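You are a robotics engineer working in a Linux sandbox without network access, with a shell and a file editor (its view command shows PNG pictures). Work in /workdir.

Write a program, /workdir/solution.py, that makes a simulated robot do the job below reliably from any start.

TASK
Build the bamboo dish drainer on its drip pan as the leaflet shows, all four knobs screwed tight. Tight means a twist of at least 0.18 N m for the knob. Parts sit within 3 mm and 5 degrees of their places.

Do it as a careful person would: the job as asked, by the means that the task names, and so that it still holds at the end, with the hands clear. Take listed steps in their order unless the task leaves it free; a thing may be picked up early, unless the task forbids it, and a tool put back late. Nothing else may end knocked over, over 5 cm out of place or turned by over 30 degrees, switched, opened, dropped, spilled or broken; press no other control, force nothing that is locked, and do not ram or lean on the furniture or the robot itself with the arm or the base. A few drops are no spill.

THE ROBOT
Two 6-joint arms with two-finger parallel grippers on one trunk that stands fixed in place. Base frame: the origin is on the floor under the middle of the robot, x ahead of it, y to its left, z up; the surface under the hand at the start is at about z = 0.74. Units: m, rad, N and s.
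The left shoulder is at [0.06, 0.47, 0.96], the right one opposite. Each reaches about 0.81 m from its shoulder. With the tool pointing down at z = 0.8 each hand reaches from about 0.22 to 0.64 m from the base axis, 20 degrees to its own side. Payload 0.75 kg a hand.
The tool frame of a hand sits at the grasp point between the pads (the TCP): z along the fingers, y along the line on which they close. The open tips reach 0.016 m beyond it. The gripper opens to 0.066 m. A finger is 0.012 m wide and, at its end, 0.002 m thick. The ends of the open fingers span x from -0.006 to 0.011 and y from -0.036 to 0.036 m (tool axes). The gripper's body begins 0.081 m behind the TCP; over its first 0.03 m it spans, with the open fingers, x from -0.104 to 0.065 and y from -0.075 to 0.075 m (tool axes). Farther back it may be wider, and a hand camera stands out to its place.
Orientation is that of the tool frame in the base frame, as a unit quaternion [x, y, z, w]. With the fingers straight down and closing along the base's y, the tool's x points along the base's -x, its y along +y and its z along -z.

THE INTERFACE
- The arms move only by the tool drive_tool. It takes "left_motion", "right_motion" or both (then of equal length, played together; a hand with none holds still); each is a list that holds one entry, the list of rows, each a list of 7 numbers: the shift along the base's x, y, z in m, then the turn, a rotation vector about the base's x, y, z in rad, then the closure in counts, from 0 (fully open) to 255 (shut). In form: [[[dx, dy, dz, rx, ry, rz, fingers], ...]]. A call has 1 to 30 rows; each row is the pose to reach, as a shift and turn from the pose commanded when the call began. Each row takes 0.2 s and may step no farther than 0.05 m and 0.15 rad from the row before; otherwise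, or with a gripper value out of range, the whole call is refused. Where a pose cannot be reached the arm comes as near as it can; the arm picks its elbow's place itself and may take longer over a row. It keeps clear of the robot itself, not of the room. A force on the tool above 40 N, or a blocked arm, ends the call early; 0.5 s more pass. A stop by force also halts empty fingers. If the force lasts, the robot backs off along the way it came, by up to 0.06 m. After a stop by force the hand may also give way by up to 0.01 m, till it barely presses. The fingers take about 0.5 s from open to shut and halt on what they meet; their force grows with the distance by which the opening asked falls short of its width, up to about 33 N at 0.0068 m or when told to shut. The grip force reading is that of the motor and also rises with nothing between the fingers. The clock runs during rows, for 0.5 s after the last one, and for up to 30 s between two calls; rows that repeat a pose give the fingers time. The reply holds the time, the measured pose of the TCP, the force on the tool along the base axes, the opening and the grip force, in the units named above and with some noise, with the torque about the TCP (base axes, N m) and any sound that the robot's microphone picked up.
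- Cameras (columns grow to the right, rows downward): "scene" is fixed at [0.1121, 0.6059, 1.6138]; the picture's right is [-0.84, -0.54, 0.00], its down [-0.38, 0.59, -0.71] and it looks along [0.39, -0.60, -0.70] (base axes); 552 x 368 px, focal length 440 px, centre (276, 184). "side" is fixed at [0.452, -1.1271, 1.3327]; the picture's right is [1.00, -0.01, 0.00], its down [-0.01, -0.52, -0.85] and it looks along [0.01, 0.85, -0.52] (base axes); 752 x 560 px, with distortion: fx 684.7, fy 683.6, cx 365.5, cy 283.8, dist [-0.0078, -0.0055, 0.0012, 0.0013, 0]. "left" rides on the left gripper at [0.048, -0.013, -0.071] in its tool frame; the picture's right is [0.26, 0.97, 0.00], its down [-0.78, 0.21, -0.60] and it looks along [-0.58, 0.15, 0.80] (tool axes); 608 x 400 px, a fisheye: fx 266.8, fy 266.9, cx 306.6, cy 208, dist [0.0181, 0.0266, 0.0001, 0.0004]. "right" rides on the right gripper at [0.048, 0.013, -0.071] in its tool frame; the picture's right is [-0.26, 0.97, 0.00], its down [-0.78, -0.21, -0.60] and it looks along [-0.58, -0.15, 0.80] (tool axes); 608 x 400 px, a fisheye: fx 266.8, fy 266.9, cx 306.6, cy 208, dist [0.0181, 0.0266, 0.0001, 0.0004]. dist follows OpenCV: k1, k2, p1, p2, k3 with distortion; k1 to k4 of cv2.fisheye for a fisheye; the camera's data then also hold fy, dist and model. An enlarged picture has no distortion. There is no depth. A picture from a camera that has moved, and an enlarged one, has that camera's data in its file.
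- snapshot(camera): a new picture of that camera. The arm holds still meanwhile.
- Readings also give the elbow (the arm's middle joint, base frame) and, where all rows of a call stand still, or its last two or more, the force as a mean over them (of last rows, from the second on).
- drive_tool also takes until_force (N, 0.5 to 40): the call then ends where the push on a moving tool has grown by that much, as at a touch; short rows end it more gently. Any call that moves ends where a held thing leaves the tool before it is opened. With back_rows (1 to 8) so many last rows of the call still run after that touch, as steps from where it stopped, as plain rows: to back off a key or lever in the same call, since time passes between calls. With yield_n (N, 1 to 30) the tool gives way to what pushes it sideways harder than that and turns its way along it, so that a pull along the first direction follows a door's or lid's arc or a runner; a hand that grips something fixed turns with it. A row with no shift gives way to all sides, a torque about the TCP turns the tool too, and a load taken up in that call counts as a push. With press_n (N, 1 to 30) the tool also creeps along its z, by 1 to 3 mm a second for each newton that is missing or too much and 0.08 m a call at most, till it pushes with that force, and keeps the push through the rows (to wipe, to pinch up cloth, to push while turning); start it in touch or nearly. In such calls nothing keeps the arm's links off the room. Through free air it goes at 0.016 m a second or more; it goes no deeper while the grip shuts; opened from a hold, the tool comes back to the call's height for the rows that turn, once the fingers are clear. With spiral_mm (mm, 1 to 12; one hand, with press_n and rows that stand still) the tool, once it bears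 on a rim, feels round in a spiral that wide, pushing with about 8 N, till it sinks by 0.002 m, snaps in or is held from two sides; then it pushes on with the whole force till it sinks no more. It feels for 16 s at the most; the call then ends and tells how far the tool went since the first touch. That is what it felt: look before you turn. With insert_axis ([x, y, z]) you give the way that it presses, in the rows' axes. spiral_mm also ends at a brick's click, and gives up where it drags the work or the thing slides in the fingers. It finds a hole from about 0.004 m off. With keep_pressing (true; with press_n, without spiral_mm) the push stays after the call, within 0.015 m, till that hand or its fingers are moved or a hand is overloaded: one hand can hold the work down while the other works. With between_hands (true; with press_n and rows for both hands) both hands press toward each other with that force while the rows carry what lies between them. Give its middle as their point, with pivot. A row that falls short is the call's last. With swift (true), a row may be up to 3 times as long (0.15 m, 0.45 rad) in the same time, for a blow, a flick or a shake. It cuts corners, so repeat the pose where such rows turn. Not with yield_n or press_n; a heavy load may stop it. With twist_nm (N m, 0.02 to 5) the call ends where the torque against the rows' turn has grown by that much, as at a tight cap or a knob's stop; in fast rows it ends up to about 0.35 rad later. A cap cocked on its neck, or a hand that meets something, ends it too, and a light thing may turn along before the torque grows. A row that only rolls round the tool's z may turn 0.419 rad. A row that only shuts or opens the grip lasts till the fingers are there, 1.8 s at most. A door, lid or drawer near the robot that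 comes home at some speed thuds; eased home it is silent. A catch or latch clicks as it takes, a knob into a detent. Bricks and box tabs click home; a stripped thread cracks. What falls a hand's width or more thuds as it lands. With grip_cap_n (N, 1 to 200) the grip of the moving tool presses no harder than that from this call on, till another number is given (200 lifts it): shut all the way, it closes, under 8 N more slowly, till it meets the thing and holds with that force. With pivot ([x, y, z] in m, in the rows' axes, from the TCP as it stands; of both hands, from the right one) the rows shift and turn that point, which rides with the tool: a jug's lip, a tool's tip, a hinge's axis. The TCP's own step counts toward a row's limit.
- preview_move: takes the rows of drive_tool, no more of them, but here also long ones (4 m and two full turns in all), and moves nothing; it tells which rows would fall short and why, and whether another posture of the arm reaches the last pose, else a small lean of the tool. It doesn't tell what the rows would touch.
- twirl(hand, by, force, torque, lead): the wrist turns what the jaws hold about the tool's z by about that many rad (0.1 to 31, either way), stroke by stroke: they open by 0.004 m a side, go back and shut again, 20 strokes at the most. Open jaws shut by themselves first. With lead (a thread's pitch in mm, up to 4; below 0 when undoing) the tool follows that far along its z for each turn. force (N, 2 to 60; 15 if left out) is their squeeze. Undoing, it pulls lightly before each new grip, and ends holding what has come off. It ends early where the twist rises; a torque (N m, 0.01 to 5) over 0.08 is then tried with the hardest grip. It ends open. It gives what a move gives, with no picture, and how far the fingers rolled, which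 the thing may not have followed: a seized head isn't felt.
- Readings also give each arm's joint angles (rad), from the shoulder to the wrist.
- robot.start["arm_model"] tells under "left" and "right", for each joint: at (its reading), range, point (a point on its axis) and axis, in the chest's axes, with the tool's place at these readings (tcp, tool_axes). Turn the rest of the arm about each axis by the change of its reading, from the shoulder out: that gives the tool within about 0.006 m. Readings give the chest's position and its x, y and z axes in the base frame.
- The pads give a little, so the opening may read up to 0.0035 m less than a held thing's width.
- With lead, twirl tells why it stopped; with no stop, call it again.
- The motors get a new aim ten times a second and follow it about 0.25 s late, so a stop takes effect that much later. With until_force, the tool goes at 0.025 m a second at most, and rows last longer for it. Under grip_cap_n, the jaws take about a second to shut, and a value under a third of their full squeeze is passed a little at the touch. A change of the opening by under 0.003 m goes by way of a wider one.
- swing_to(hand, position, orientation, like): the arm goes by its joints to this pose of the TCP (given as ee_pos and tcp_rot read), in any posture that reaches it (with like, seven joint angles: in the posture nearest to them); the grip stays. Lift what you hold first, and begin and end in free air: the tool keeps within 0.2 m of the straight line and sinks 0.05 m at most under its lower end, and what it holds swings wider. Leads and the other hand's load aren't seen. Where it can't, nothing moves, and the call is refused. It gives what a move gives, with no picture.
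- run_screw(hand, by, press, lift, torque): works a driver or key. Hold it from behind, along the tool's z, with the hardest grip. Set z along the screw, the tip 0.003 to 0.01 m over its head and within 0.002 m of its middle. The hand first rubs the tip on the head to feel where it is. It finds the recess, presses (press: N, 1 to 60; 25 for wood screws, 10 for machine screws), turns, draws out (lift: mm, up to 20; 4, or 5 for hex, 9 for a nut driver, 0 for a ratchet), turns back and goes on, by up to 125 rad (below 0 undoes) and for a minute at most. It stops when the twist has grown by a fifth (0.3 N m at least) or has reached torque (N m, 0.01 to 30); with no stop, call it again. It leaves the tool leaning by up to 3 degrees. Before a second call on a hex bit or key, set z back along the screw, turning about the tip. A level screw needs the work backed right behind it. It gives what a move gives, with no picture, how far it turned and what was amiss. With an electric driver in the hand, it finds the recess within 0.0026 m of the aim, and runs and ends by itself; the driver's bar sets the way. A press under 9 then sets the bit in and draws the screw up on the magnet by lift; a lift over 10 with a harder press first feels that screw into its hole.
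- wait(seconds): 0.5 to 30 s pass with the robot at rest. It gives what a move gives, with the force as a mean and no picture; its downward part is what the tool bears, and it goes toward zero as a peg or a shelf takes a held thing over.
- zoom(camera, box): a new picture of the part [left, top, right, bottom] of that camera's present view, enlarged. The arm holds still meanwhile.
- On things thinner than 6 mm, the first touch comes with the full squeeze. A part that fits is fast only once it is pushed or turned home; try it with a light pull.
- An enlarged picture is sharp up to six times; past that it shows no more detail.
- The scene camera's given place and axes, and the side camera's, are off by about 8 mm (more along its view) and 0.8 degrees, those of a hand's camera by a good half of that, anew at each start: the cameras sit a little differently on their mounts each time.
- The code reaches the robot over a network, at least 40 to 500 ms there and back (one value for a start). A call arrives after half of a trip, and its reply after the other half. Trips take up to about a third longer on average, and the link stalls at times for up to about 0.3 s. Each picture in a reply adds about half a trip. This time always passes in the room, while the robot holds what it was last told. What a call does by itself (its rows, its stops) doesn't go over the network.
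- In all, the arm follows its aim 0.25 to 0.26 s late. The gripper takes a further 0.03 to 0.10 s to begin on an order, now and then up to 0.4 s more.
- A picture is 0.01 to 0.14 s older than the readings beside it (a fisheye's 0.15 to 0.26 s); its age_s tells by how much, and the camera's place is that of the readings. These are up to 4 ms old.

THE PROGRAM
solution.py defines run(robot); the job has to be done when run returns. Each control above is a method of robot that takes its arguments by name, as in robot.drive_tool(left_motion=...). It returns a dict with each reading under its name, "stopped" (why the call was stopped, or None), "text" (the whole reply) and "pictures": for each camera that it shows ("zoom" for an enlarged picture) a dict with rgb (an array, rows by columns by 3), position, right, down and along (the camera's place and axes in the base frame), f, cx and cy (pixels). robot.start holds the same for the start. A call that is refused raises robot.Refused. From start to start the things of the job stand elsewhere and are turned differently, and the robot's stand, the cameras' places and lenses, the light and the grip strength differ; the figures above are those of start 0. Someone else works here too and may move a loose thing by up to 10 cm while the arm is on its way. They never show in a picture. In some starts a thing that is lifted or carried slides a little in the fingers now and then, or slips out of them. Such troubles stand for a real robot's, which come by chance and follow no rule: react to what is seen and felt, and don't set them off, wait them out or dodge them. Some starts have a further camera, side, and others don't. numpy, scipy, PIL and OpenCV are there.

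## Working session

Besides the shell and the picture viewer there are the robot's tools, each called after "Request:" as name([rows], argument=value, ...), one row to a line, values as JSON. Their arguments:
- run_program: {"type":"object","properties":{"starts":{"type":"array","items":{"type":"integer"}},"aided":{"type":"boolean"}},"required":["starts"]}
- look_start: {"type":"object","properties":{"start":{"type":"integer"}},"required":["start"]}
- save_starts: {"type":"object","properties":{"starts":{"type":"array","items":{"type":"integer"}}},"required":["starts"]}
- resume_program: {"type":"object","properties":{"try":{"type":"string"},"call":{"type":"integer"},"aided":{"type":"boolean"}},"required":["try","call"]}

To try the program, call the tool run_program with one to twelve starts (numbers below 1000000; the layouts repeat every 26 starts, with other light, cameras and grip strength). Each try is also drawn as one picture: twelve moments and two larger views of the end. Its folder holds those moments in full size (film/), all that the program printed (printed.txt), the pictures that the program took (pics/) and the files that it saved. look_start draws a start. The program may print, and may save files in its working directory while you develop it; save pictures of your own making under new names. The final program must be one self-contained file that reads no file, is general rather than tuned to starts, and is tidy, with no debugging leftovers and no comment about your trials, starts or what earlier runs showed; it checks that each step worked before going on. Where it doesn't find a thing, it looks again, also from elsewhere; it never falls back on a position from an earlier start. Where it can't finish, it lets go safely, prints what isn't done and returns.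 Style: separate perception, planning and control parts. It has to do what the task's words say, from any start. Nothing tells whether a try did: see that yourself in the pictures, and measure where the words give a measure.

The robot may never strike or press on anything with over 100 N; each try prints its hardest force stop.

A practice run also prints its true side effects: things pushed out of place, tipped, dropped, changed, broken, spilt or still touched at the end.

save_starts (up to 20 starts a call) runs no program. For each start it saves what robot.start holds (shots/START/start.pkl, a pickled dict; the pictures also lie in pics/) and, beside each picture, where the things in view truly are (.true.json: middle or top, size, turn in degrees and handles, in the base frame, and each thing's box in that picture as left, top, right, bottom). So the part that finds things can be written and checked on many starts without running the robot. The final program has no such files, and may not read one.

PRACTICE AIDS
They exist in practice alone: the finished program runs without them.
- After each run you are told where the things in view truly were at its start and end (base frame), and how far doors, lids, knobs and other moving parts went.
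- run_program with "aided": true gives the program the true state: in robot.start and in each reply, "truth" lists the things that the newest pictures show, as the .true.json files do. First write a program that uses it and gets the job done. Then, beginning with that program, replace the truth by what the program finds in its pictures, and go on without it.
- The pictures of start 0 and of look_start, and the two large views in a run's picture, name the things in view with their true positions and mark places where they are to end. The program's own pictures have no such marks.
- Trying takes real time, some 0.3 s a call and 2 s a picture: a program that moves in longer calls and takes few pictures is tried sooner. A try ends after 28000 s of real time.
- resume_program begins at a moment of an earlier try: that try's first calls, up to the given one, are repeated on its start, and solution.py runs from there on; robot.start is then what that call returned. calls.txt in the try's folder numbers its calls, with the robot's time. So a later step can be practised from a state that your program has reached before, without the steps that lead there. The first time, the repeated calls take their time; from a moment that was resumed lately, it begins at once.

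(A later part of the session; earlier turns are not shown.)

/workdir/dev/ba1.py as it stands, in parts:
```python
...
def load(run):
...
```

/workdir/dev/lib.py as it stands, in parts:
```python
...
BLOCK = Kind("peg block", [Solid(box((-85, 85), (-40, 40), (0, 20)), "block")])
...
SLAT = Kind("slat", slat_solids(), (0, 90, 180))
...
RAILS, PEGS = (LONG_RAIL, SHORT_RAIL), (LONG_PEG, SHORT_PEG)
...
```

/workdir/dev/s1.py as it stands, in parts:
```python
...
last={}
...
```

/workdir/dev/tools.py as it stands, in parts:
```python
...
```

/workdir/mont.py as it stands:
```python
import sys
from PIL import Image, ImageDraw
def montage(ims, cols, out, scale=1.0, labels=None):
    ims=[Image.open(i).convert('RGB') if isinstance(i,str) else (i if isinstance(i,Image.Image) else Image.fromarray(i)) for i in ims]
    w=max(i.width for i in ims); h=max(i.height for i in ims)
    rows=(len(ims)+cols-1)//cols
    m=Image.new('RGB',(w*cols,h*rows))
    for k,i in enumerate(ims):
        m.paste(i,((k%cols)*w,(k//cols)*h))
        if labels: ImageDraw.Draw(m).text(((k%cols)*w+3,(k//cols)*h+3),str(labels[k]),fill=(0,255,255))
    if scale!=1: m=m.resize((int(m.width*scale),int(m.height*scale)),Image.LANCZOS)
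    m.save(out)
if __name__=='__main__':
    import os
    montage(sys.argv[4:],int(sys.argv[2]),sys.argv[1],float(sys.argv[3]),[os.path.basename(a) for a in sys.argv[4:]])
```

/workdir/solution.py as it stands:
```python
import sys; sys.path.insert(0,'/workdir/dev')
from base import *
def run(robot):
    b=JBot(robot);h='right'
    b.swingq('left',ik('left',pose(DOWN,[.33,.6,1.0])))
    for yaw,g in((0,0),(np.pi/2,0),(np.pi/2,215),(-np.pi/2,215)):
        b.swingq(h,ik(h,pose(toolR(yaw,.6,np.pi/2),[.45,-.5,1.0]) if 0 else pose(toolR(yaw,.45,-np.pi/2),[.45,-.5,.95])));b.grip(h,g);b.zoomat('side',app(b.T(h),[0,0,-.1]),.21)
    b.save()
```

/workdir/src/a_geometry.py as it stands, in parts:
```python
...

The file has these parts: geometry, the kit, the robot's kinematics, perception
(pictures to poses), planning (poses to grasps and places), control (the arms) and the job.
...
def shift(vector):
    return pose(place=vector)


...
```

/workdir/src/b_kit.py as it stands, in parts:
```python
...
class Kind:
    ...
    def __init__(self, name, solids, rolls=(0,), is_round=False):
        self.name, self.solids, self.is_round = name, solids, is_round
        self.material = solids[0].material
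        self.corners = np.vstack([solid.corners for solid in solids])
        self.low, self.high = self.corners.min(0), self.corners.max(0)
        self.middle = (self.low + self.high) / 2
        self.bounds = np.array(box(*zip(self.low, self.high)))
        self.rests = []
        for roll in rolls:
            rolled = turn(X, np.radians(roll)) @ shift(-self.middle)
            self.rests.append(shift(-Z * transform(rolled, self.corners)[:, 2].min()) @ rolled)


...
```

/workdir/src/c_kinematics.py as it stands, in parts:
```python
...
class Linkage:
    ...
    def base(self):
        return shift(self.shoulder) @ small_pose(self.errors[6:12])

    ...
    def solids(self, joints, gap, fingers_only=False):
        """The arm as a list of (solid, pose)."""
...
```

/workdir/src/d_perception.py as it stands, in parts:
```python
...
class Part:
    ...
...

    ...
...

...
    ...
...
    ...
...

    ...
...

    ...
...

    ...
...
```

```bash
        self.levers = np.c_[gradient, np.cross(points, gradient)]
        self.groups = [(self.parts[index], np.flatnonzero(self.owner == index)) for index in np.unique(self.owner)]

    def search(self, reach):
        """Finds, up to reach pixels across the outline, the three best edges of the right colours."""
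        steps = np.arange(-int(reach.max()) - 4, int(reach.max()) + 5.0)
        lines = self.pixels[:, None] + steps[:, None] * self.normals[:, None]
        along = self.normals[:, None, ::-1] * (1.5, -1.5)
        colours = sum(sample(self.view.colours, lines + k * along) for k in (-1, 0, 1)) / 3
        outside = self.rows[:, 8].astype(int)
        contrast = TYPICAL[self.inside] - TYPICAL[outside]
        key = contrast / CONTRAST_SCALE ** 2
        signal = (colours @ (key / (key * contrast).sum(1)[:, None])[..., None])[..., 0]
        slope = signal[:, :-2] - signal[:, 2:]
        before, here, after = slope[:, 2:-4], slope[:, 3:-3], slope[:, 4:-2]
        drop = (signal[:, 1:-7] + signal[:, 2:-6] - signal[:, 6:-2] - signal[:, 7:-1]) / 2
        row, column = np.nonzero((here >= before) & (here > after) & (drop > 0.22) & (here > 0.1)
                                 & (abs(steps[4:-4]) <= reach[:, None]) & self.view.contains(lines[:, 4:-4], 2))
        rivals = np.tile(np.isin(MATERIALS, ("table", "steel", "robot", "bamboo")), (len(row), 1))
        count = np.arange(len(row))
        rivals[count, outside[row]], rivals[count, self.inside[row]] = True, False
        shares = []
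        for first in (1, 6):
            fits = likeness((colours[row, column + first] + colours[row, column + first + 1]) / 2)
            own = fits[count, self.inside[row]]
            shares.append(own / (own + (fits * rivals).max(1) + 1e-4))
        strength = np.zeros(here.shape)
        strength[row, column] = (np.minimum(drop[row, column] / 0.7, 1) * shares[0] * (1 - shares[1])
                                 * (fits.argmax(1) != ROBOT))
        offsets = steps[4:-4] + 0.5 * (before - after) / np.minimum(before - 2 * here + after, -1e-6)
        best = np.argsort(-strength / (1 + (steps[4:-4] / reach[:, None]) ** 2), axis=1)[:, :3]
        self.strength = np.take_along_axis(strength * (strength > 0.2), best, 1)
        self.edges = self.pixels[:, None] + np.take_along_axis(offsets, best, 1)[..., None] * self.normals[:, None]
        beside = colours[:, len(steps) // 2 + np.array([-2, 3])].reshape(-1, 3)
        self.hidden = (likeness(beside).argmax(1) == ROBOT).reshape(-1, 2).any(1)

    def noise(self):
        """The pixels by which an edge may miss a rightly placed outline."""
        return np.hypot(0.5, 0.00025 * self.view.focal / self.depth)

    def residuals(self, scale):
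        """For each point, the way to its likeliest edge in pixels, and a weight that discounts strays."""
        offsets = ((self.edges - self.pixels[:, None]) * self.normals[:, None]).sum(2)
        weights = self.strength / (1 + (offsets / scale[:, None]) ** 2) ** 2
        chosen = np.arange(len(offsets)), weights.argmax(1)
        self.matched = (self.strength[chosen] > 0) & (abs(offsets[chosen]) < 3 * self.noise())
        return offsets[chosen], weights[chosen]


@dataclass
class Evidence:
    """How many outline points of a part should have shown, and the share that did."""
    points: int = 0
    share: float = 0.0
    holes: float = 1.0

    @property
    def confirms(self):
        return self.points >= 12 and self.share >= 0.5

    @property
    def refutes(self):
        return self.points >= 12 and self.share < 0.3


def weigh_evidence(part, outlines):
    """The few points that alone fix a direction, such as a slat's ends, count for more."""
    rows = [np.c_[outline.levers[group] @ adjoint(part.pose())[:, :3], outline.matched[group],
                  outline.inside[group]][~outline.hidden[group]]
            for outline in outlines for owner, group in outline.groups if owner is part]
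    rows = np.vstack(rows + [np.zeros((0, 5))])
    if not len(rows):
        return Evidence()
    ways, matched = unit(rows[:, :3]), rows[:, 3]
    weights = (ways @ np.linalg.inv(ways.T @ ways / len(ways) + 0.1 * np.eye(3)) * ways).sum(1)
    holes = matched[rows[:, 4] == MATERIALS.index("hole")]
    return Evidence(len(rows), np.average(matched, weights=weights), holes.mean() if len(holes) > 12 else 1.0)


# ======================================================================================
# Perception: the estimate of the whole scene
# ======================================================================================

class Part:
    """A thing of the kit. It rides on its parent: the pan, the block, a hand, or None for the table."""

    def __init__(self, kind, parent=None, local=None):
        self.kind, self.parent, self.local = kind, parent, local
        self.slots = None

    def __str__(self):
        return self.kind.name

    def root(self):
        return self.parent.root() if isinstance(self.parent, Part) else self

    @property
    def located(self):
        return self.local is not None and self.root().local is not None

    def pose(self):
        return self.local if self.parent is None else self.parent.pose() @ self.local

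    def middle(self):
        return transform(self.pose(), self.kind.middle)

    def twists(self, size):
        result = np.zeros((6, size)) if self.parent is None else self.parent.twists(size)
        result[:, self.slots] = adjoint(self.pose())
        return result


def lying(shift_spread, turn_spread):
    """The spread of a part that lies flat on something level."""
    return np.array([shift_spread, shift_spread, 0.0001, 0.0007, 0.0007, turn_spread])


class Scene:
    """A Kalman filter over the arms' errors and the parts' poses, fed with outlines."""

    def __init__(self, linkages):
        self.linkages = linkages
        self.parts = [Part(kind) for kind in LOOSE_KINDS]
        self.pan, self.block = self.parts[:2]
        self.parts += [Part(kind, self.block, local) for kind, local in PEGS_IN_BLOCK]
        size = 0
        for thing in self.linkages + self.parts:
            count = 6 if isinstance(thing, Part) else 18
            thing.slots, size = np.arange(size, size + count), size + count
        self.covariance = np.zeros((size, size))
        self.start_afresh()

    def start_afresh(self):
        """Keeps the estimate, but forgets how well it is known."""
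        self.covariance[:] = 0
        for linkage in self.linkages:
            self.covariance[linkage.slots, linkage.slots] = Linkage.SPREAD ** 2
        for part in self.parts:
            if part.parent is self.block:
                self.covariance[part.slots, part.slots] = np.array([3e-4, 3e-4, 2e-4, 0.01, 0.01, 0]) ** 2
            elif part.located:
                self.loosen(part, lying(0.02, 0.1))

    def located(self):
        return [part for part in self.parts if part.located]

    def group(self, root):
        return [part for part in self.parts if part.root() is root and part.local is not None]

    def solids(self, without=()):
        frames = {part: part.pose() for part in self.located() if part not in without}
        return [(solid, frame) for part, frame in frames.items() for solid in part.kind.solids]

    def save(self):
        return (self.covariance.copy(), [linkage.errors.copy() for linkage in self.linkages],
                [(part.parent, part.local) for part in self.parts])

    def restore(self, saved):
        self.covariance = saved[0].copy()
        for linkage, errors in zip(self.linkages, saved[1]):
            linkage.errors = errors.copy()
        for part, (parent, local) in zip(self.parts, saved[2]):
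            part.parent, part.local = parent, local

    def put(self, part, parent, frame, spread, about=None):
        """Takes a part to be at this pose in the base frame, give or take the spread."""
        part.parent = parent
        part.local = frame if parent is None else inverse(parent.pose()) @ frame
        self.covariance[part.slots, :] = self.covariance[:, part.slots] = 0
        self.loosen(part, spread, about)

    def loosen(self, part, spread, about=None):
        """Allows that a part has moved by the spread: a twist in the frame about, or in base axes."""
        about = shift(part.middle()) if about is None else about
        carry = adjoint(inverse(part.pose()) @ about) * spread
        self.covariance[np.ix_(part.slots, part.slots)] += carry @ carry.T

    def lose(self, part):
        part.parent = part.local = None

    def doubt(self, part, points, other=None):
        """The greatest standard deviation of a part's points, relative to another thing or the table."""
        size = len(self.covariance)
        twists = part.twists(size) - (0 if other is None else other.twists(size))
        moves = [adjoint(shift(-point))[:3] @ twists for point in transform(part.pose(), points)]
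        return max(np.sqrt(np.linalg.eigvalsh(move @ self.covariance @ move.T)[-1]) for move in moves)

    def relative_twists(self, outline, play_slots, size):
        """How each part of an outline moves against the camera with each unknown."""
        view = outline.view
        camera = view.linkage.twists(size, view.joints)
        camera[:, play_slots] = adjoint(view.linkage.pose(view.joints))
        camera[:, view.linkage.slots[12:]] = adjoint(view.pose())
        return [part.twists(size) - camera for part, _ in outline.groups]

    def correct(self, step, views, play_slots):
        for linkage in self.linkages:
            linkage.errors = linkage.errors + step[linkage.slots]
        for part in self.located():
            part.local = part.local @ small_pose(step[part.slots])
        for view, slots in zip(views, play_slots):
            view.play = view.play + step[slots]

    def fit(self, views, parts, reaches=(40, 8), offset=None):
        """Fits the estimate to the edges in the views and returns each part's evidence.

        Each round looks for edges as far off as the estimate is in doubt, within its reach in
        pixels. The offset is how far the estimate already lies from the prior's mean.
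        """
        known = len(self.covariance)
        size = known + 6 * len(views)
        play_slots = np.arange(known, size).reshape(-1, 6)
        prior = np.diag(np.r_[np.zeros(known), np.tile(View.PLAY ** 2, len(views))])
        prior[:known, :known] = self.covariance
        total = np.r_[np.zeros(known) if offset is None else offset, np.zeros(size - known)]
        for view in views:
            view.play = np.zeros(6)
        for limit in reaches:
            scenery = self.solids()
            batches = []
            for view, slots in zip(views, play_slots):
                outline = Outline(view, parts, scenery)
                if not outline.groups:
                    continue
                twists = self.relative_twists(outline, slots, size)
                reach = np.zeros(len(outline.rows))
                for (_, group), twist in zip(outline.groups, twists):
                    levers = outline.levers[group]
                    reach[group] = 3 * np.sqrt(abs((levers @ (twist @ prior @ twist.T) * levers).sum(1)))
                reach = np.minimum(reach + 4 * outline.noise() + 1, limit)
                outline.search(reach)
                batches.append((outline, twists, reach))
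            for narrowing in (1.0, 0.6, 0.35, 0.2, 0.1, 0.05) if limit > 8 else (0.5, 0.25, 0.1):
                information, pull = np.zeros((size, size)), np.zeros(size)
                for outline, twists, reach in batches:
                    noise = outline.noise()
                    offsets, weights = outline.residuals(np.maximum(narrowing * reach, 2 * noise))
                    blocks = []
                    for (_, group), twist in zip(outline.groups, twists):
                        levers = outline.levers[group]
                        weighted = levers.T * weights[group] / noise[group] ** 2 / (1 + len(group) / 40)
                        blocks.append(weighted @ levers @ twist)
                        pull += twist.T @ (weighted @ offsets[group])
                    information += np.vstack(twists).T @ np.vstack(blocks)
                system = np.eye(size) + prior @ information
                step = np.linalg.solve(system, prior @ pull - total)
                total += step
                self.correct(step, views, play_slots)
                for outline, _, _ in batches:
                    outline.locate()
        posterior = np.linalg.solve(system, prior)[:known, :known]
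        self.covariance = (posterior + posterior.T) / 2
        outlines = [outline for outline, _, _ in batches]
        for outline in outlines:
            outline.residuals(2 * outline.noise())
        TRACE("fit", outlines)
        return {part: weigh_evidence(part, outlines) for part in parts}

    def observe(self, views, parts=None, **options):
        """Like fit, but a part that the views don't bear out has no say in the estimate."""
        parts = self.located() if parts is None else parts
        saved = self.save()
        evidence = self.fit(views, parts, **options)
        sound = [part for part in parts if evidence[part].share >= 0.4 or not evidence[part].points]
        if len(sound) < len(parts):
            self.restore(saved)
            evidence.update(self.fit(views, sound, **options))
        return evidence


# ======================================================================================
# Perception: finding parts
# ======================================================================================

class Chart:
    """What the views show just above the table, as seen from above: a share for each material."""

    CELL = 0.002
    LOW, HIGH = np.array([0.0, -1.1]), np.array([1.1, 0.9])

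    def __init__(self, views, masked=(), height=0.008):
        xs, ys = (np.arange(low, high, self.CELL, dtype=np.float32) for low, high in zip(self.LOW, self.HIGH))
        self.shape = len(xs), len(ys)
        sums = np.zeros((len(xs) * len(ys), len(MATERIALS)), np.float32)
        for view in views:
            camera = view.pose()
            lens = np.array([[view.focal, 0, view.centre[0]], [0, view.focal, view.centre[1]], Z])
            corner = np.r_[self.LOW, TABLE + height] - camera[:3, 3]
            warp = lens @ camera[:3, :3].T @ np.stack([Y * self.CELL, X * self.CELL, corner], 1)
            colours, free = (cv2.warpPerspective(image, warp, self.shape[::-1], flags=cv2.WARP_INVERSE_MAP | 1)
                             for image in (view.colours, self.unmasked(view, camera, masked)))
            dx, dy = xs[:, None] - camera[0, 3], ys - camera[1, 3]
            steep = corner[2] ** 2 / (dx ** 2 + dy ** 2 + corner[2] ** 2)
            ahead = dx * camera[0, 2] + dy * camera[1, 2] + corner[2] * camera[2, 2] > 0
            cells = np.flatnonzero((free > 0) & ahead & (steep > 0.25))
            fits = likeness(colours.reshape(-1, 3)[cells])
            fits[:, MATERIALS.index("hole")] = 0
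            fits *= (steep.ravel()[cells] ** 2 / fits.sum(1))[:, None]
            fits[:, ROBOT] = 0
            sums[cells] += fits
        self.seen = sums.sum(1) > 0.04
        self.shares = sums / np.maximum(sums.sum(1), 0.04)[:, None]

    @staticmethod
    def unmasked(view, camera, masked):
        free = np.ones(view.size[::-1], np.uint8)
        for solid, frame in masked:
            pixels, depth = view.project(transform(frame, solid.corners), camera)
            if depth.min() > 0.02:
                cv2.fillConvexPoly(free, cv2.convexHull(pixels.round().astype(np.int32)), 0)
        return cv2.erode(free, np.ones((3, 3)))

    def layer(self, materials, unseen):
        shares = self.shares[:, [MATERIALS.index(material) for material in materials]].sum(1)
        return np.where(self.seen, shares, np.float32(unseen)).reshape(self.shape)

    @classmethod
    def stencil(cls, kind, rest):
        """Cells, from a lying part's middle, that it covers and that lie just around it."""
        mask = np.zeros((200, 200), np.uint8)
        for solid in kind.solids:
            cells = transform(rest, solid.corners)[:, 1::-1] / cls.CELL + 100
            cv2.fillConvexPoly(mask, cv2.convexHull(cells.round().astype(np.int32)), 1)
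        inner = cv2.erode(mask, np.ones((3, 3))) > cv2.erode(mask, np.ones((15, 15)))
        ring = cv2.dilate(mask, np.ones((11, 11))) > cv2.dilate(mask, np.ones((7, 7)))
        cells = [np.argwhere(area) - 100 for area in (inner, ring)]
        return [np.random.default_rng(0).permutation(area)[:80] for area in cells]

    def candidates(self, kind, rest, materials, count, least):
        """The likeliest (score, pose) pairs of a part that lies in this rest."""
        layer = self.layer(materials, 0.3)
        inner, ring = self.stencil(kind, rest)
        margin = int(length(ring).max()) + 3
        core = min(int((kind.high - kind.low)[:2].min() / self.CELL / 2), 25)
        seeds = np.argwhere(cv2.blur(layer, (core, core))[margin:-margin:2, margin:-margin:2] > 0.5) * 2 + margin
        if not len(seeds):
            return []
        yaws = np.linspace(0, 2 * np.pi, 2 * margin, endpoint=False)
        flat, stride = layer.ravel(), np.array([self.shape[1], 1])
        turns = turn(Z, yaws)[:, :2, :2].transpose(0, 2, 1)
        inner, ring = ((cells @ turns).round().astype(int) @ stride for cells in (inner, ring))
        starts = seeds @ stride
        rough = sum(flat[starts[:, None] + inner[:, k]] - flat[starts[:, None] + ring[:, k]] for k in range(10))
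        seed, yaw = np.unravel_index(np.argsort(-rough, axis=None)[:8000], rough.shape)
        scores = (flat[starts[seed, None] + inner[yaw]].mean(1) - flat[starts[seed, None] + ring[yaw]].mean(1))
        places = self.LOW + seeds[seed] * self.CELL
        extent = abs(transform(rest, kind.corners)[:, :2]).max(0) + 0.008
        found = []
        while len(found) < count and scores.max() > least:
            best = scores.argmax()
            frame = flat_pose(*places[best], yaws[yaw[best]])
            found.append((scores[best], frame))
            scores[(abs((places - places[best]) @ frame[:2, :2]) < extent).all(1)] = 0
        return found


def try_pose(scene, part, frame, views):
    """How well the views bear out a part near this pose, and the pose that fits them best."""
    saved = scene.save()
    scene.put(part, None, frame, lying(0.004, 0.04))
    group = scene.group(part)
    evidence = scene.fit(views, group, (10, 4))
    seen = [item for item in evidence.values() if item.points >= 12]
    score = np.mean([item.share for item in seen]) if evidence[part].confirms and evidence[part].holes > 0.55 else 0.0
    scene.restore(saved)
    return score, frame


def best_views(views, point, count):
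    """The views that show a point from most nearly above."""
    rated = []
    for view in views:
        camera = view.pose()
        pixel, depth = view.project(point, camera)
        ray = (point - camera[:3, 3])[None]
        if depth > 0 and view.contains(pixel) and cast(view.robot_solids(), camera[:3, 3], ray)[0][0] > 1:
            rated.append((unit(ray)[0, 2], view))
    return [view for _, view in sorted(rated, key=lambda item: item[0])[:count]]


def find_parts(scene, views, parts, least=0.55):
    """Looks in the views for those of the parts whose place is unknown, and returns the ones found."""
    missing = [part for part in parts if part.local is None]
    if not missing:
        return []
    chart = Chart(views, scene.solids())
    leads = []
    for kind in dict.fromkeys(part.kind for part in missing):
        count = sum(part.kind is kind for part in missing) + 2
        materials = {BLOCK: ("block", "bamboo")}.get(kind, (kind.material,))
        rest = kind.rests[0]
        leads += [(score, kind, rest, frame) for score, frame in chart.candidates(kind, rest, materials, count, least)]
    found = []
    for _, kind, rest, frame in sorted(leads, key=lambda lead: (lead[1] is KNOB, -lead[0])):
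        part = next((part for part in missing if part.kind is kind and part.local is None), None)
        middle = transform(frame @ rest, kind.middle)
        if part is None or cast(scene.solids(), middle + Z, -Z[None])[0][0] < 1:
            continue
        witnesses = best_views(views, middle, 2)
        spins = (0, np.pi) if kind in (FRAME, BLOCK) else (0,)
        trials = [try_pose(scene, part, frame @ turn(Z, spin) @ rest, witnesses) for spin in spins]
        score, frame = max(trials, key=lambda trial: trial[0])
        TRACE("lead", kind.name, _, middle, [trial[0] for trial in trials])
        if score > 0.6:
            scene.put(part, None, frame, lying(0.02, 0.1))
            found.append(part)
    return found


def calibrate(scene, views):
    """Learns the arms' errors and finds the parts, from views of both hands.

    Each hand first makes a map of its own, view by view, since the two disagree by centimetres
    until their errors are known. Then all views are fitted together.
    """
    for linkage in scene.linkages:
        for view in (view for view in views if view.linkage is linkage):
            for part, evidence in scene.observe([view], reaches=(24, 10, 5)).items():
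                if evidence.refutes and part.parent is None:
                    scene.lose(part)
            if find_parts(scene, [view], scene.parts):
                scene.observe([view], reaches=(10, 5))
        for part in scene.parts:
            if part.parent is None:
                scene.lose(part)
    find_parts(scene, views, scene.parts)
    scene.start_afresh()
    offset = np.zeros(len(scene.covariance))
    for linkage in scene.linkages:
        offset[linkage.slots] = linkage.errors
    return scene.observe(views, reaches=(14, 8, 4), offset=offset)
E
cat > build.py <<'E'
"""lib.py = all modules with TRACE hooks; with 'final' also solution.py without them."""
import glob,re,sys
text='\n\n'.join(open(f).read().rstrip()+'\n' for f in sorted(glob.glob('/workdir/src/*.py')))
open('/workdir/dev/lib.py','w').write(text+'\n\ndef TRACE(*a): pass\n')
if 'final' in sys.argv:
    out=re.sub(r'^ *TRACE\(.*\n','',text,flags=re.M);assert 'TRACE' not in out;compile(out,'s','exec')
    open('/workdir/solution.py','w').write(out)
E
cat > dev/tools.py <<'E'
import sys,os;os.environ['OMP_NUM_THREADS']='1';os.environ['OPENBLAS_NUM_THREADS']='1';sys.path[:0]=['/workdir/dev','/workdir']
import lib,pickle,json,glob,time
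from lib import *
from PIL import Image
from mont import montage
np.set_printoptions(precision=3,suppress=True,linewidth=170)
def rgb(v): return np.clip(cv2.transform(v.colours,np.linalg.inv(FEATURES)),0,255).astype(np.uint8)
def draw(o,sc=1):
    im=cv2.resize(rgb(o.view),None,fx=sc,fy=sc)
    for p,m,h in zip(o.pixels,o.matched,o.hidden):
        cv2.circle(im,tuple(np.round(((p+.5)*sc-.5)*16).astype(int)),11,(0,0,255) if h else (0,255,0) if m else (255,0,0),-1,cv2.LINE_AA,4)
    return im
def chartim(c):
    col=np.array([(90,80,70),(255,255,0),(255,0,0),(255,0,255),(255,140,0),(0,200,255),(0,255,0),(0,0,0)])
    return ((c.shares@col)*c.seen[:,None]).reshape(c.shape+(3,)).astype(np.uint8)[::-1,::-1].copy()
def compare(scene,truth):
    E=[]
    for t in truth:
        c=[p for p in scene.located() if p.kind.name==t['name']]
        if c: E.append(min((p.middle()-t['centre'] for p in c),key=length))
    E=np.array(E)*1e3;return 'mean %s maxdev %.1f'%(E.mean(0).round(1),length(E-E.mean(0)).max())
def load_survey(run):
    o,tr=pickle.load(open(run+'/out.pkl','rb'));L={'right':Linkage('right',[.06,-.47,.96]),'left':Linkage('left',[.06,.47,.96])};V=[]
    for l in L.values(): l.joints=l.read_joints(pose(rotation(Y*np.pi),[.33,l.side*.5,1]))
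    for (h,*_),f in zip(o,sorted(glob.glob(run+'/pics/*_zoom.png'))):
        p=json.load(open(f[:-3]+'json'));p['rgb']=np.array(Image.open(f).convert('RGB'));V.append(View(p,L[h],L['left' if h=='right' else 'right']))
    for l in L.values():
        W=[v for v in V if v.linkage is l];c=table_colour(W)
        for v in W: v.balance(c)
    return Scene(list(L.values())),V,tr
E
cat > dev/s1.py <<'E'
from tools import *
last={}
def tr_(tag,*a):
    last[tag]=a
    if tag=='lead' and len(sys.argv)==2: print('  ',a[0],round(float(a[1]),2),a[2][:2],np.array(a[3]))
lib.TRACE=tr_
for n in sys.argv[1:]:
    s,V,tr=load_survey('/workdir/runs/010_start'+n);t=time.time();ev=calibrate(s,V)
    print(n,'t %.1f'%(time.time()-t),'missing',[str(p) for p in s.parts if not p.located],compare(s,tr),'shares',' '.join('%d'%(e.share*100) for e in ev.values()))
    pickle.dump(s.save(),open('/workdir/runs/010_start%s/scene.pkl'%n,'wb'))
if len(sys.argv)==2:
    for l in s.linkages: print((l.errors*1e3).round(1));print((np.sqrt(np.diag(s.covariance))[l.slots]*1e3).round(1))
    montage([draw(o) for o in last['fit'][0]][::3],3,'/workdir/pics/m1.png');Image.fromarray(chartim(Chart(V))).save('/workdir/pics/m2.png')
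E
python3 build.py; python3 dev/s1.py 0 | tail -70
```

```text
   peg block 0.9 [ 0.442 -0.43 ] [0.948 0.271]
   four-peg rail 0.82 [ 0.448 -0.176] [0.]
   three-peg rail 0.82 [ 0.448 -0.176] [1.]
   drip pan 0.62 [ 0.648 -0.152] [0.957]
   end frame 0.61 [ 0.646 -0.554] [0.533 0.   ]
   knob 0.73 [ 0.394 -0.002] [0.714]
   knob 0.72 [ 0.378 -0.11 ] [1.]
   knob 0.72 [ 0.39  -0.214] [1.]
   slat 0.83 [0.5   0.116] [0.797]
   slat 0.72 [0.6   0.156] [0.767]
   slat 0.7 [0.516 0.032] [0.]
   slat 0.66 [0.556 0.072] [0.]
   slat 0.6 [0.672 0.244] [0.92]
   end frame 0.57 [0.586 0.162] [0. 0.]
   end frame 0.92 [ 0.614 -0.366] [0.524 0.   ]
   slat 0.76 [0.608 0.072] [0.]
   knob 0.74 [0.414 0.262] [0.668]
   slat 0.73 [0.568 0.028] [0.96]
   slat 0.69 [0.62  0.072] [0.943]
   end frame 0.92 [ 0.61  -0.362] [0.57 0.  ]
   end frame 0.93 [ 0.622 -0.534] [0.522 0.   ]
   end frame 0.92 [ 0.614 -0.358] [0.561 0.   ]
   slat 0.95 [0.684 0.252] [1.]
   slat 0.95 [0.612 0.168] [0.993]
   slat 0.91 [0.516 0.128] [0.948]
   four-peg rail 0.79 [ 0.464 -0.088] [0.]
   three-peg rail 0.79 [ 0.464 -0.088] [0.]
   slat 0.76 [0.632 0.088] [0.639]
   end frame 0.57 [0.626 0.174] [0. 0.]
   end frame 0.55 [0.478 0.118] [0. 0.]
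   knob 0.77 [ 0.39  -0.054] [1.]
   knob 0.75 [0.406 0.062] [1.]
   knob 0.74 [ 0.398 -0.158] [0.]
   knob 0.7 [0.418 0.274] [1.]
   slat 0.94 [0.588 0.048] [0.886]
   four-peg rail 0.87 [ 0.468 -0.144] [0.]
   three-peg rail 0.87 [ 0.468 -0.144] [0.789]
   end frame 0.62 [ 0.634 -0.342] [0. 0.]
   knob 0.76 [ 0.398 -0.174] [1.]
   drip pan 0.6 [ 0.668 -0.128] [0.95]
   peg block 0.84 [ 0.43  -0.414] [0.931 0.135]
   slat 0.81 [0.688 0.256] [0.907]
   end frame 0.8 [ 0.614 -0.362] [0.579 0.   ]
   slat 0.76 [0.612 0.168] [0.963]
   drip pan 0.72 [ 0.656 -0.14 ] [0.951]
   slat 0.66 [0.512 0.128] [0.858]
   four-peg rail 0.63 [ 0.452 -0.152] [0.]
   three-peg rail 0.63 [ 0.452 -0.152] [1.]
   end frame 0.63 [ 0.618 -0.538] [0.51 0.  ]
   knob 0.64 [0.418 0.282] [1.]
   knob 0.63 [ 0.386 -0.194] [1.]
0 t 8.3 missing ['four-peg rail', 'end frame', 'end frame', 'slat', 'slat', 'knob', 'knob'] mean [-5.7 17.9  0.1] maxdev 91.0 shares 93 89 94 90 84 88 90 90 89 87 88 84 93 90 92
[-12.2   5.8  -1.5  62.7 -11.4  16.9   0.8  -0.2  -0.6   2.8  -1.5  -0.    1.6   3.3  -5.5   3.1   0.3   0.2]
[5.  2.3 1.6 0.9 0.9 6.1 3.5 2.7 1.1 1.  1.4 0.1 0.4 0.4 1.  0.6 3.6 4.8]
[ 11.2  -2.2  -4.5 -15.5  21.3  30.3   0.3   0.6  -0.8   2.2   5.5   0.   -2.5   2.5  -0.6  -8.3  -3.5  -2. ]
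[5.1 3.6 2.8 1.  1.1 6.2 3.5 2.7 1.5 1.4 1.8 0.1 0.4 0.6 1.3 0.9 3.7 4.8]
```

```bash
cd /workdir; cat > dev/ed.py <<'E'
def sub(f,a,b,n=1):
    import glob
    f=glob.glob('/workdir/src/*'+f+'*.py')[0] if '/' not in f else f;s=open(f).read()
    assert s.count(a)>=1,('missing',a[:70]);assert n==0 or s.count(a)==n,('count',s.count(a),a[:70]);open(f,'w').write(s.replace(a,b))
def between(f,a,b,new):
    """replace from a up to (not including) b; b=None: to the end"""
    import glob
    f=glob.glob('/workdir/src/*'+f+'*.py')[0] if '/' not in f else f;s=open(f).read();assert s.count(a)==1,(s.count(a),a)
    i=s.index(a);j=len(s) if b is None else s.index(b,i+len(a));open(f,'w').write(s[:i]+new+s[j:])
E
cd dev; python3 - <<'E'
from ed import *
sub('kit','shift(-self.middle)','shift(-solids[0].middle)')
between('perception','    for linkage in scene.linkages:\n        for view in (view','    scene.start_afresh()','''    first, second = ([view for view in views if view.linkage is linkage] for linkage in scene.linkages)
    for own in (first, second):
        for part in scene.parts:
            if part.parent is None:
                scene.lose(part)
        for view in own:
            for part, evidence in scene.observe([view], reaches=(24, 10, 5)).items():
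                if evidence.refutes and part.parent is None:
                    scene.lose(part)
            if find_parts(scene, [view], scene.parts):
                scene.observe([view], reaches=(10, 5))
    scene.observe(first[:4], [part for part in scene.located() if part.kind not in (SLAT, *PEGS)], reaches=(45, 20))
    for part, evidence in scene.observe(first[:4], reaches=(8,)).items():
        if part.parent is None and not (evidence.confirms and evidence.share > 0.75):
            scene.lose(part)
    find_parts(scene, views, scene.parts)
''')
E
cd ..; python3 build.py; (python3 dev/s1.py 0 1 2 3 4 5 & python3 dev/s1.py 6 7 8 9 21 22; wait)
```

```text
6 t 9.2 missing [] mean [-3.  -2.3  0.1] maxdev 1.3 shares 84 89 94 86 93 92 83 75 81 87 85 68 75 90 82 92 91 90 95 89 87 97
7 t 12.0 missing [] mean [-4.2  2.7  0.1] maxdev 3.0 shares 79 96 86 92 93 95 88 92 89 90 88 70 80 75 76 96 93 91 93 88 94 92
8 t 7.3 missing [] mean [2.9 2.4 0.1] maxdev 1.8 shares 95 89 91 99 89 94 87 81 77 88 82 86 76 84 79 89 93 92 93 89 92 93
9 t 8.0 missing [] mean [-0.4  3.1  0.2] maxdev 2.4 shares 90 98 84 92 94 93 88 86 85 81 92 71 91 78 73 96 98 94 96 92 89 90
21 t 8.1 missing [] mean [2.5 2.5 0.1] maxdev 2.3 shares 64 90 83 88 93 97 87 84 86 87 88 70 68 93 86 91 90 94 97 85 77 86
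22 t 7.9 missing ['four-peg rail'] mean [-3.  -6.4  0.1] maxdev 4.8 shares 91 92 84 71 73 74 77 74 76 73 62 87 72 85 90 86 91 97 90 90 90
0 t 8.7 missing ['four-peg rail'] mean [2.2 5.5 0.1] maxdev 3.7 shares 93 88 93 93 92 90 85 88 89 87 81 72 90 91 93 90 93 92 90 89 91
1 t 8.5 missing ['four-peg rail'] mean [ 0.6 -0.4  0.2] maxdev 1.3 shares 94 97 87 84 88 84 83 79 74 77 62 71 59 89 90 92 93 90 77 73 84
2 t 9.6 missing ['three-peg rail', 'slat', 'knob'] mean [-6.7 -0.7  0.1] maxdev 60.0 shares 76 95 97 80 87 59 62 58 60 67 63 66 94 95 90 97 86 88 97
3 t 7.7 missing [] mean [ 3.8 -2.1  0.1] maxdev 2.7 shares 82 98 91 88 92 96 86 82 83 90 88 68 80 70 71 95 94 96 94 95 84 85
4 t 9.0 missing ['three-peg rail', 'slat', 'slat', 'knob', 'knob'] mean [-12.9  14.1   0.1] maxdev 99.0 shares 74 95 73 79 87 80 55 71 73 68 93 93 92 95 93 92 91
5 t 9.2 missing ['three-peg rail', 'slat', 'knob', 'knob'] mean [8.6 9.6 0.1] maxdev 233.5 shares 48 88 57 84 74 69 73 48 48 66 46 82 92 95 95 90 88 94
```

```bash
cd /workdir; python3 dev/s1.py 4 | tail -48
```

```text
   knob 0.76 [0.35 0.23] [0.82]
   knob 0.73 [ 0.358 -0.006] [1.]
   knob 0.72 [0.346 0.106] [1.]
   knob 0.72 [0.43  0.302] [0.769]
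   slat 0.95 [ 0.6  -0.02] [0.818]
   slat 0.79 [0.536 0.032] [0.963]
   slat 0.58 [0.508 0.08 ] [0.835]
   peg block 0.58 [0.486 0.058] [0. 0.]
   end frame 0.96 [ 0.596 -0.432] [0.909 0.557]
   peg block 0.82 [ 0.414 -0.494] [0.115 0.911]
   end frame 0.97 [ 0.599 -0.599] [0.926 0.   ]
   slat 0.59 [ 0.636 -0.604] [0.]
   drip pan 0.57 [ 0.596 -0.2  ] [0.889]
   slat 0.97 [0.552 0.14 ] [0.953]
   four-peg rail 0.8 [0.644 0.264] [0.924]
   three-peg rail 0.66 [ 0.42  -0.056] [0.]
   slat 0.66 [0.532 0.088] [0.]
   slat 0.65 [0.496 0.048] [0.623]
   peg block 0.6 [0.498 0.01 ] [0. 0.]
   slat 0.55 [ 0.512 -0.004] [0.]
   knob 0.75 [0.338 0.202] [1.]
   knob 0.74 [ 0.346 -0.038] [1.]
   knob 0.74 [0.334 0.082] [1.]
   knob 0.72 [0.422 0.278] [1.]
   slat 0.96 [0.544 0.08 ] [0.889]
   slat 0.86 [ 0.492 -0.012] [0.532]
   slat 0.77 [ 0.584 -0.06 ] [0.799]
   three-peg rail 0.69 [ 0.416 -0.108] [0.]
   drip pan 0.66 [ 0.612 -0.24 ] [0.747]
   three-peg rail 0.91 [ 0.396 -0.176] [0.818]
   slat 0.95 [ 0.516 -0.012] [0.693]
   end frame 0.87 [ 0.596 -0.424] [0.94 0.  ]
   end frame 0.83 [ 0.61  -0.574] [0.    0.827]
   slat 0.83 [0.536 0.124] [0.96]
   drip pan 0.8 [ 0.596 -0.2  ] [0.899]
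   peg block 0.8 [ 0.414 -0.49 ] [0.    0.934]
   slat 0.78 [0.532 0.076] [0.893]
   four-peg rail 0.72 [ 0.404 -0.132] [0.]
   three-peg rail 0.72 [ 0.404 -0.132] [0.]
   slat 0.71 [0.488 0.036] [0.874]
   four-peg rail 0.69 [0.628 0.244] [0.954]
   knob 0.67 [0.406 0.262] [1.]
   knob 0.65 [0.326 0.186] [1.]
4 t 8.9 missing ['three-peg rail', 'slat', 'slat', 'knob', 'knob'] mean [-12.9  14.1   0.1] maxdev 99.0 shares 74 95 73 79 87 80 55 71 73 68 93 93 92 95 93 92 91
[ 40.8   6.4  -8.1 -67.4  18.    7.3  -1.5  16.1  -5.3  -3.3  -2.3   0.    1.4   1.9  12.3  -3.4  -4.3  -3.1]
[5.  2.3 1.5 0.8 1.  6.1 3.4 2.7 1.2 0.8 1.5 0.1 0.3 0.4 1.  0.6 3.6 4.8]
[-31.8  -6.5 -12.2  31.9   4.1  -4.8   0.1 -17.2  -1.    1.6  15.5  -0.   -7.9  -4.4   0.   -6.8   5.6   4.8]
[5.  3.2 2.3 1.  1.  6.1 3.4 2.7 1.6 1.6 1.9 0.1 0.4 0.5 1.3 0.8 3.7 4.8]
```

View /workdir/pics/m1.png

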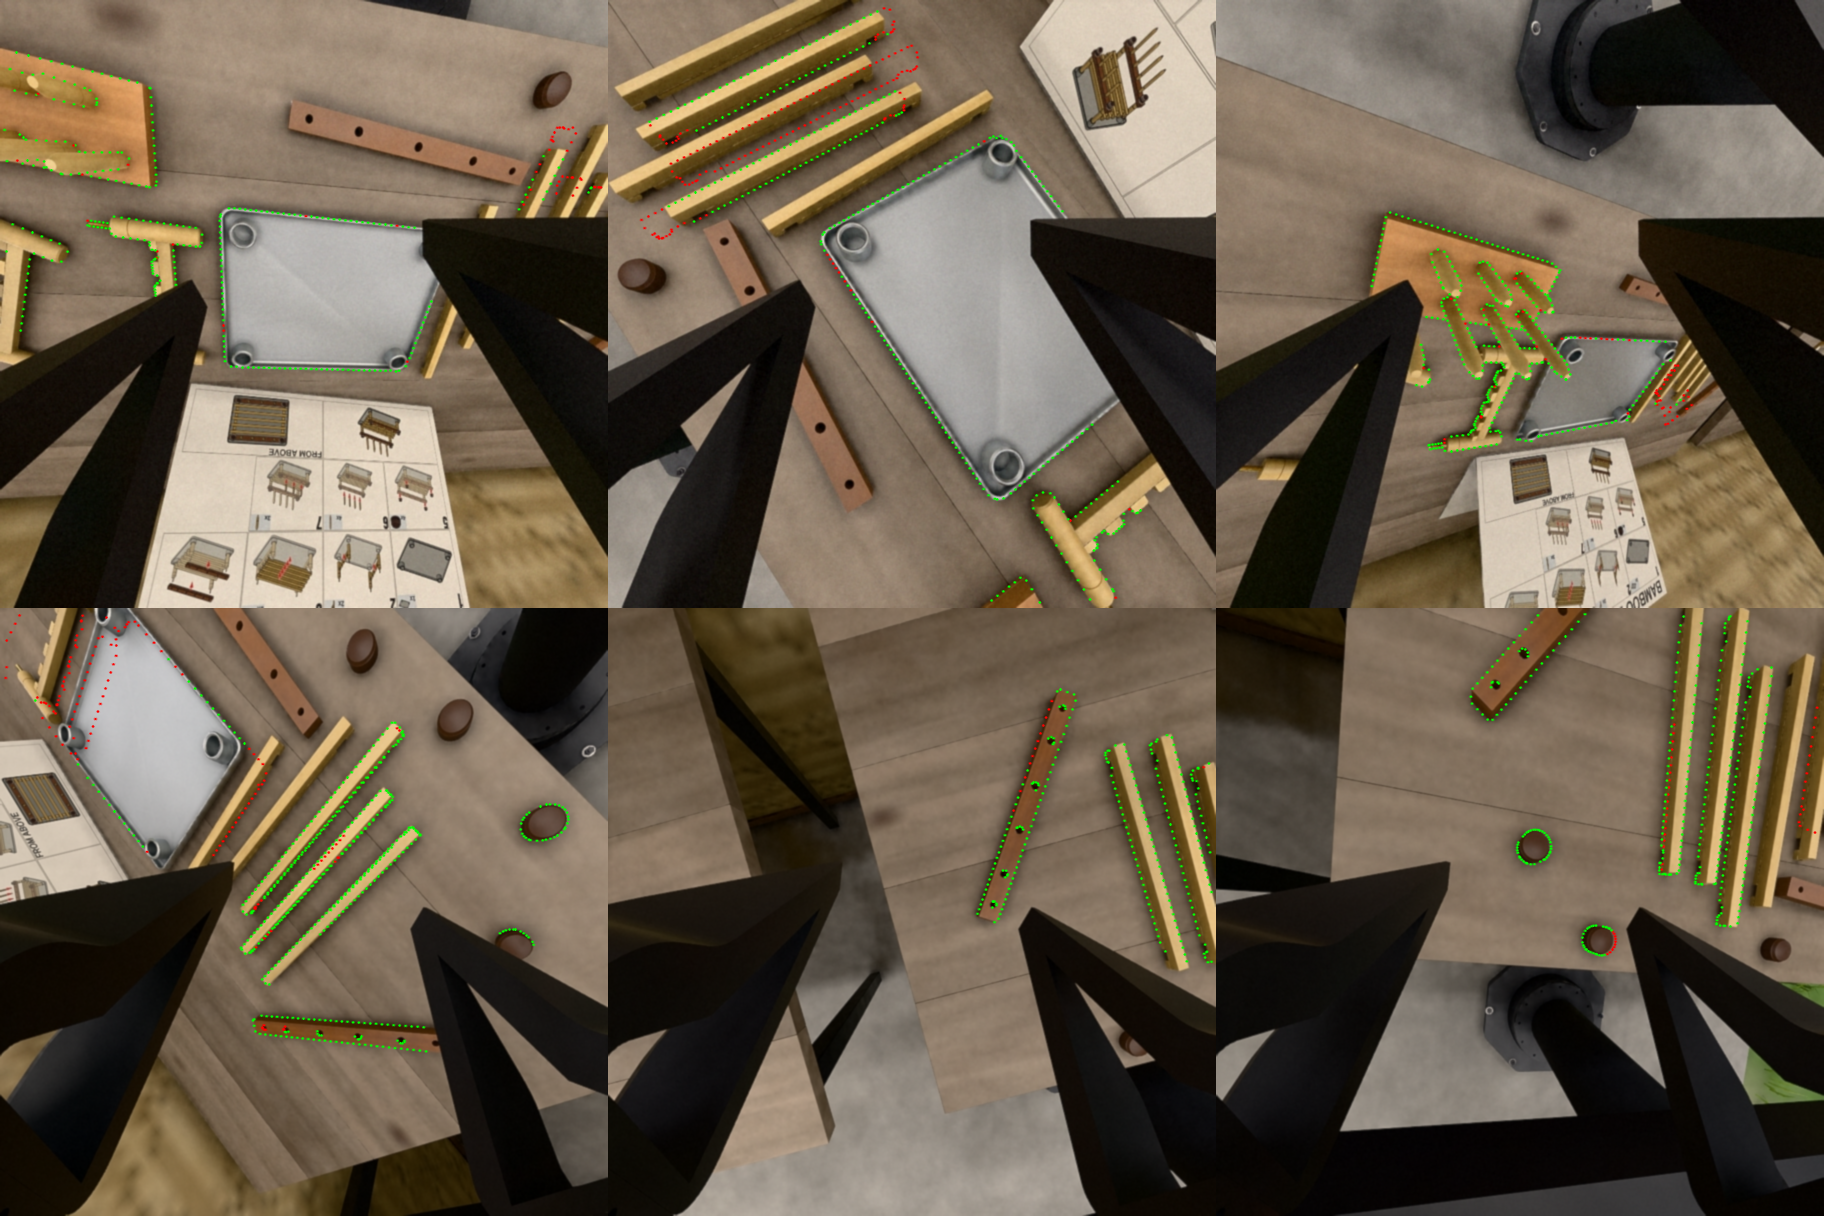

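```bash
cd /workdir/dev; python3 - <<'E'
from ed import *
between('perception','def calibrate(scene, views):',None,'''def map_alone(scene, views):
    """Learns one arm's errors from its own views, one by one; returns the kinds and places it saw."""
    for view in views:
        for part, evidence in scene.observe([view], reaches=(24, 10, 5)).items():
            if evidence.refutes and part.parent is None:
                scene.lose(part)
        if find_parts(scene, [view], scene.parts):
            scene.observe([view], reaches=(10, 5))
    loose = [part for part in scene.located() if part.parent is None]
    seen = [(part.kind, complex(*part.middle()[:2])) for part in loose]
    for part in loose:
        scene.lose(part)
    return seen


def calibrate(scene, views):
    """Learns the arms' errors and finds the parts, from views of both hands; tells whether that worked.

    Each hand first makes a map of its own, since the two disagree by centimetres until their
    errors are known. The maps are laid over each other, then all views are fitted together.
    """
    first, second = (map_alone(scene, [view for view in views if view.linkage is linkage])
                     for linkage in scene.linkages)
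    pairs = np.array([(a, b) for kind, a in first for other, b in second if kind is other and abs(a - b) < 0.09])
    if len(pairs) < 3:
        return False
    gaps = pairs[:, 0] - pairs[:, 1]
    agree = abs(gaps - gaps[:, None]) < 0.012
    pairs = pairs[agree[agree.sum(1).argmax()]]
    means = pairs.mean(0)
    yaw = np.angle(((pairs[:, 0] - means[0]) * np.conj(pairs[:, 1] - means[1])).sum() + 1e-3)
    linkage = scene.linkages[1]
    shoulder = complex(*linkage.base()[:2, 3])
    move = means[0] + (shoulder - means[1]) * np.exp(1j * yaw) - shoulder
    linkage.errors[[0, 6, 7]] += yaw, move.real, move.imag
    find_parts(scene, views, scene.parts)
    scene.start_afresh()
    offset = np.zeros(len(scene.covariance))
    for linkage in scene.linkages:
        offset[linkage.slots] = linkage.errors
    evidence = scene.observe(views, reaches=(14, 8, 4), offset=offset)
    TRACE("calibrated", evidence)
    return len(evidence) > 10 and np.mean([item.share for item in evidence.values()]) > 0.7
''')
sub('perception','{BLOCK: ("block", "bamboo")}.get(kind, (kind.material,))','{"block": ("block", "bamboo"), "rail": ("rail", "knob"), "knob": ("rail", "knob")}.get(\n            kind.material, (kind.material,))')
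sub('/workdir/dev/s1.py','ev=calibrate(s,V)',"ok=calibrate(s,V);ev=last['calibrated'][0]")
E
cd ..; python3 build.py; (python3 dev/s1.py 0 1 2 3 4 5 & python3 dev/s1.py 6 7 8 9 21 22; wait); cat > dev/s2.py <<'E'
from tools import *
ims=[]
for n in sys.argv[1:]:
    s,V,tr=load_survey('/workdir/runs/010_start'+n);s.restore(pickle.load(open('/workdir/runs/010_start%s/scene.pkl'%n,'rb')));ims.append(chartim(Chart(V,height=0.004)))
montage(ims,3,'/workdir/pics/m2.png',.6,sys.argv[1:])
E
python3 dev/s2.py 0 1 2 3 4 5 6 7 8 9 21 22
```

```text
0 t 9.2 missing ['four-peg rail'] mean [-1.7  4.3  0.1] maxdev 3.2 shares 93 89 93 93 92 89 85 87 88 86 70 86 89 81 93 90 93 92 91 89 90
1 t 9.2 missing ['four-peg rail'] mean [0.8 0.7 0.1] maxdev 1.5 shares 93 97 87 83 88 85 83 79 74 78 88 60 62 71 90 92 95 93 77 73 85
2 t 9.1 missing [] mean [-5.2 -5.4  0.1] maxdev 4.6 shares 94 98 97 93 91 91 83 83 88 87 87 75 74 75 70 94 96 92 97 88 90 97
3 t 9.6 missing [] mean [ 5.6 -0.3  0.1] maxdev 1.9 shares 80 98 91 88 92 96 83 82 89 86 89 70 82 70 67 95 92 96 95 94 84 85
4 t 8.7 missing ['knob'] mean [-3.1  1.2  0.1] maxdev 1.7 shares 89 100 90 93 94 93 91 92 88 88 86 70 78 83 92 92 92 95 93 93 90
5 t 8.8 missing ['knob'] mean [0.6 7.1 0.1] maxdev 4.4 shares 71 99 77 88 92 91 87 82 76 82 87 76 70 63 91 94 96 94 90 83 92
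6 t 8.8 missing [] mean [ 2.8 -5.8  0.1] maxdev 2.7 shares 84 89 94 86 92 93 82 89 83 75 86 68 73 89 81 92 91 91 95 89 89 97
7 t 8.4 missing [] mean [-4.6  5.4  0.1] maxdev 3.9 shares 80 96 86 92 94 95 88 88 92 90 91 78 73 78 70 96 93 91 93 88 93 92
8 t 10.7 missing [] mean [0.3 8.  0.1] maxdev 4.9 shares 94 89 91 98 93 89 87 86 77 80 82 74 83 77 85 89 93 93 93 89 92 93
9 t 9.7 missing ['knob', 'knob'] mean [-1.8  2.3  0.1] maxdev 2.5 shares 90 99 82 91 93 94 94 87 85 81 87 69 87 96 98 94 96 94 89 91
21 t 8.9 missing [] mean [ 5.3 -2.9  0.1] maxdev 3.9 shares 64 91 82 88 97 93 83 87 87 86 86 67 69 92 86 91 90 92 97 85 77 86
22 t 9.3 missing ['four-peg rail', 'three-peg rail'] mean [-0.5 -4.2  0.1] maxdev 4.0 shares 90 91 71 74 75 77 74 76 72 61 85 87 72 90 86 92 97 89 90 90
```

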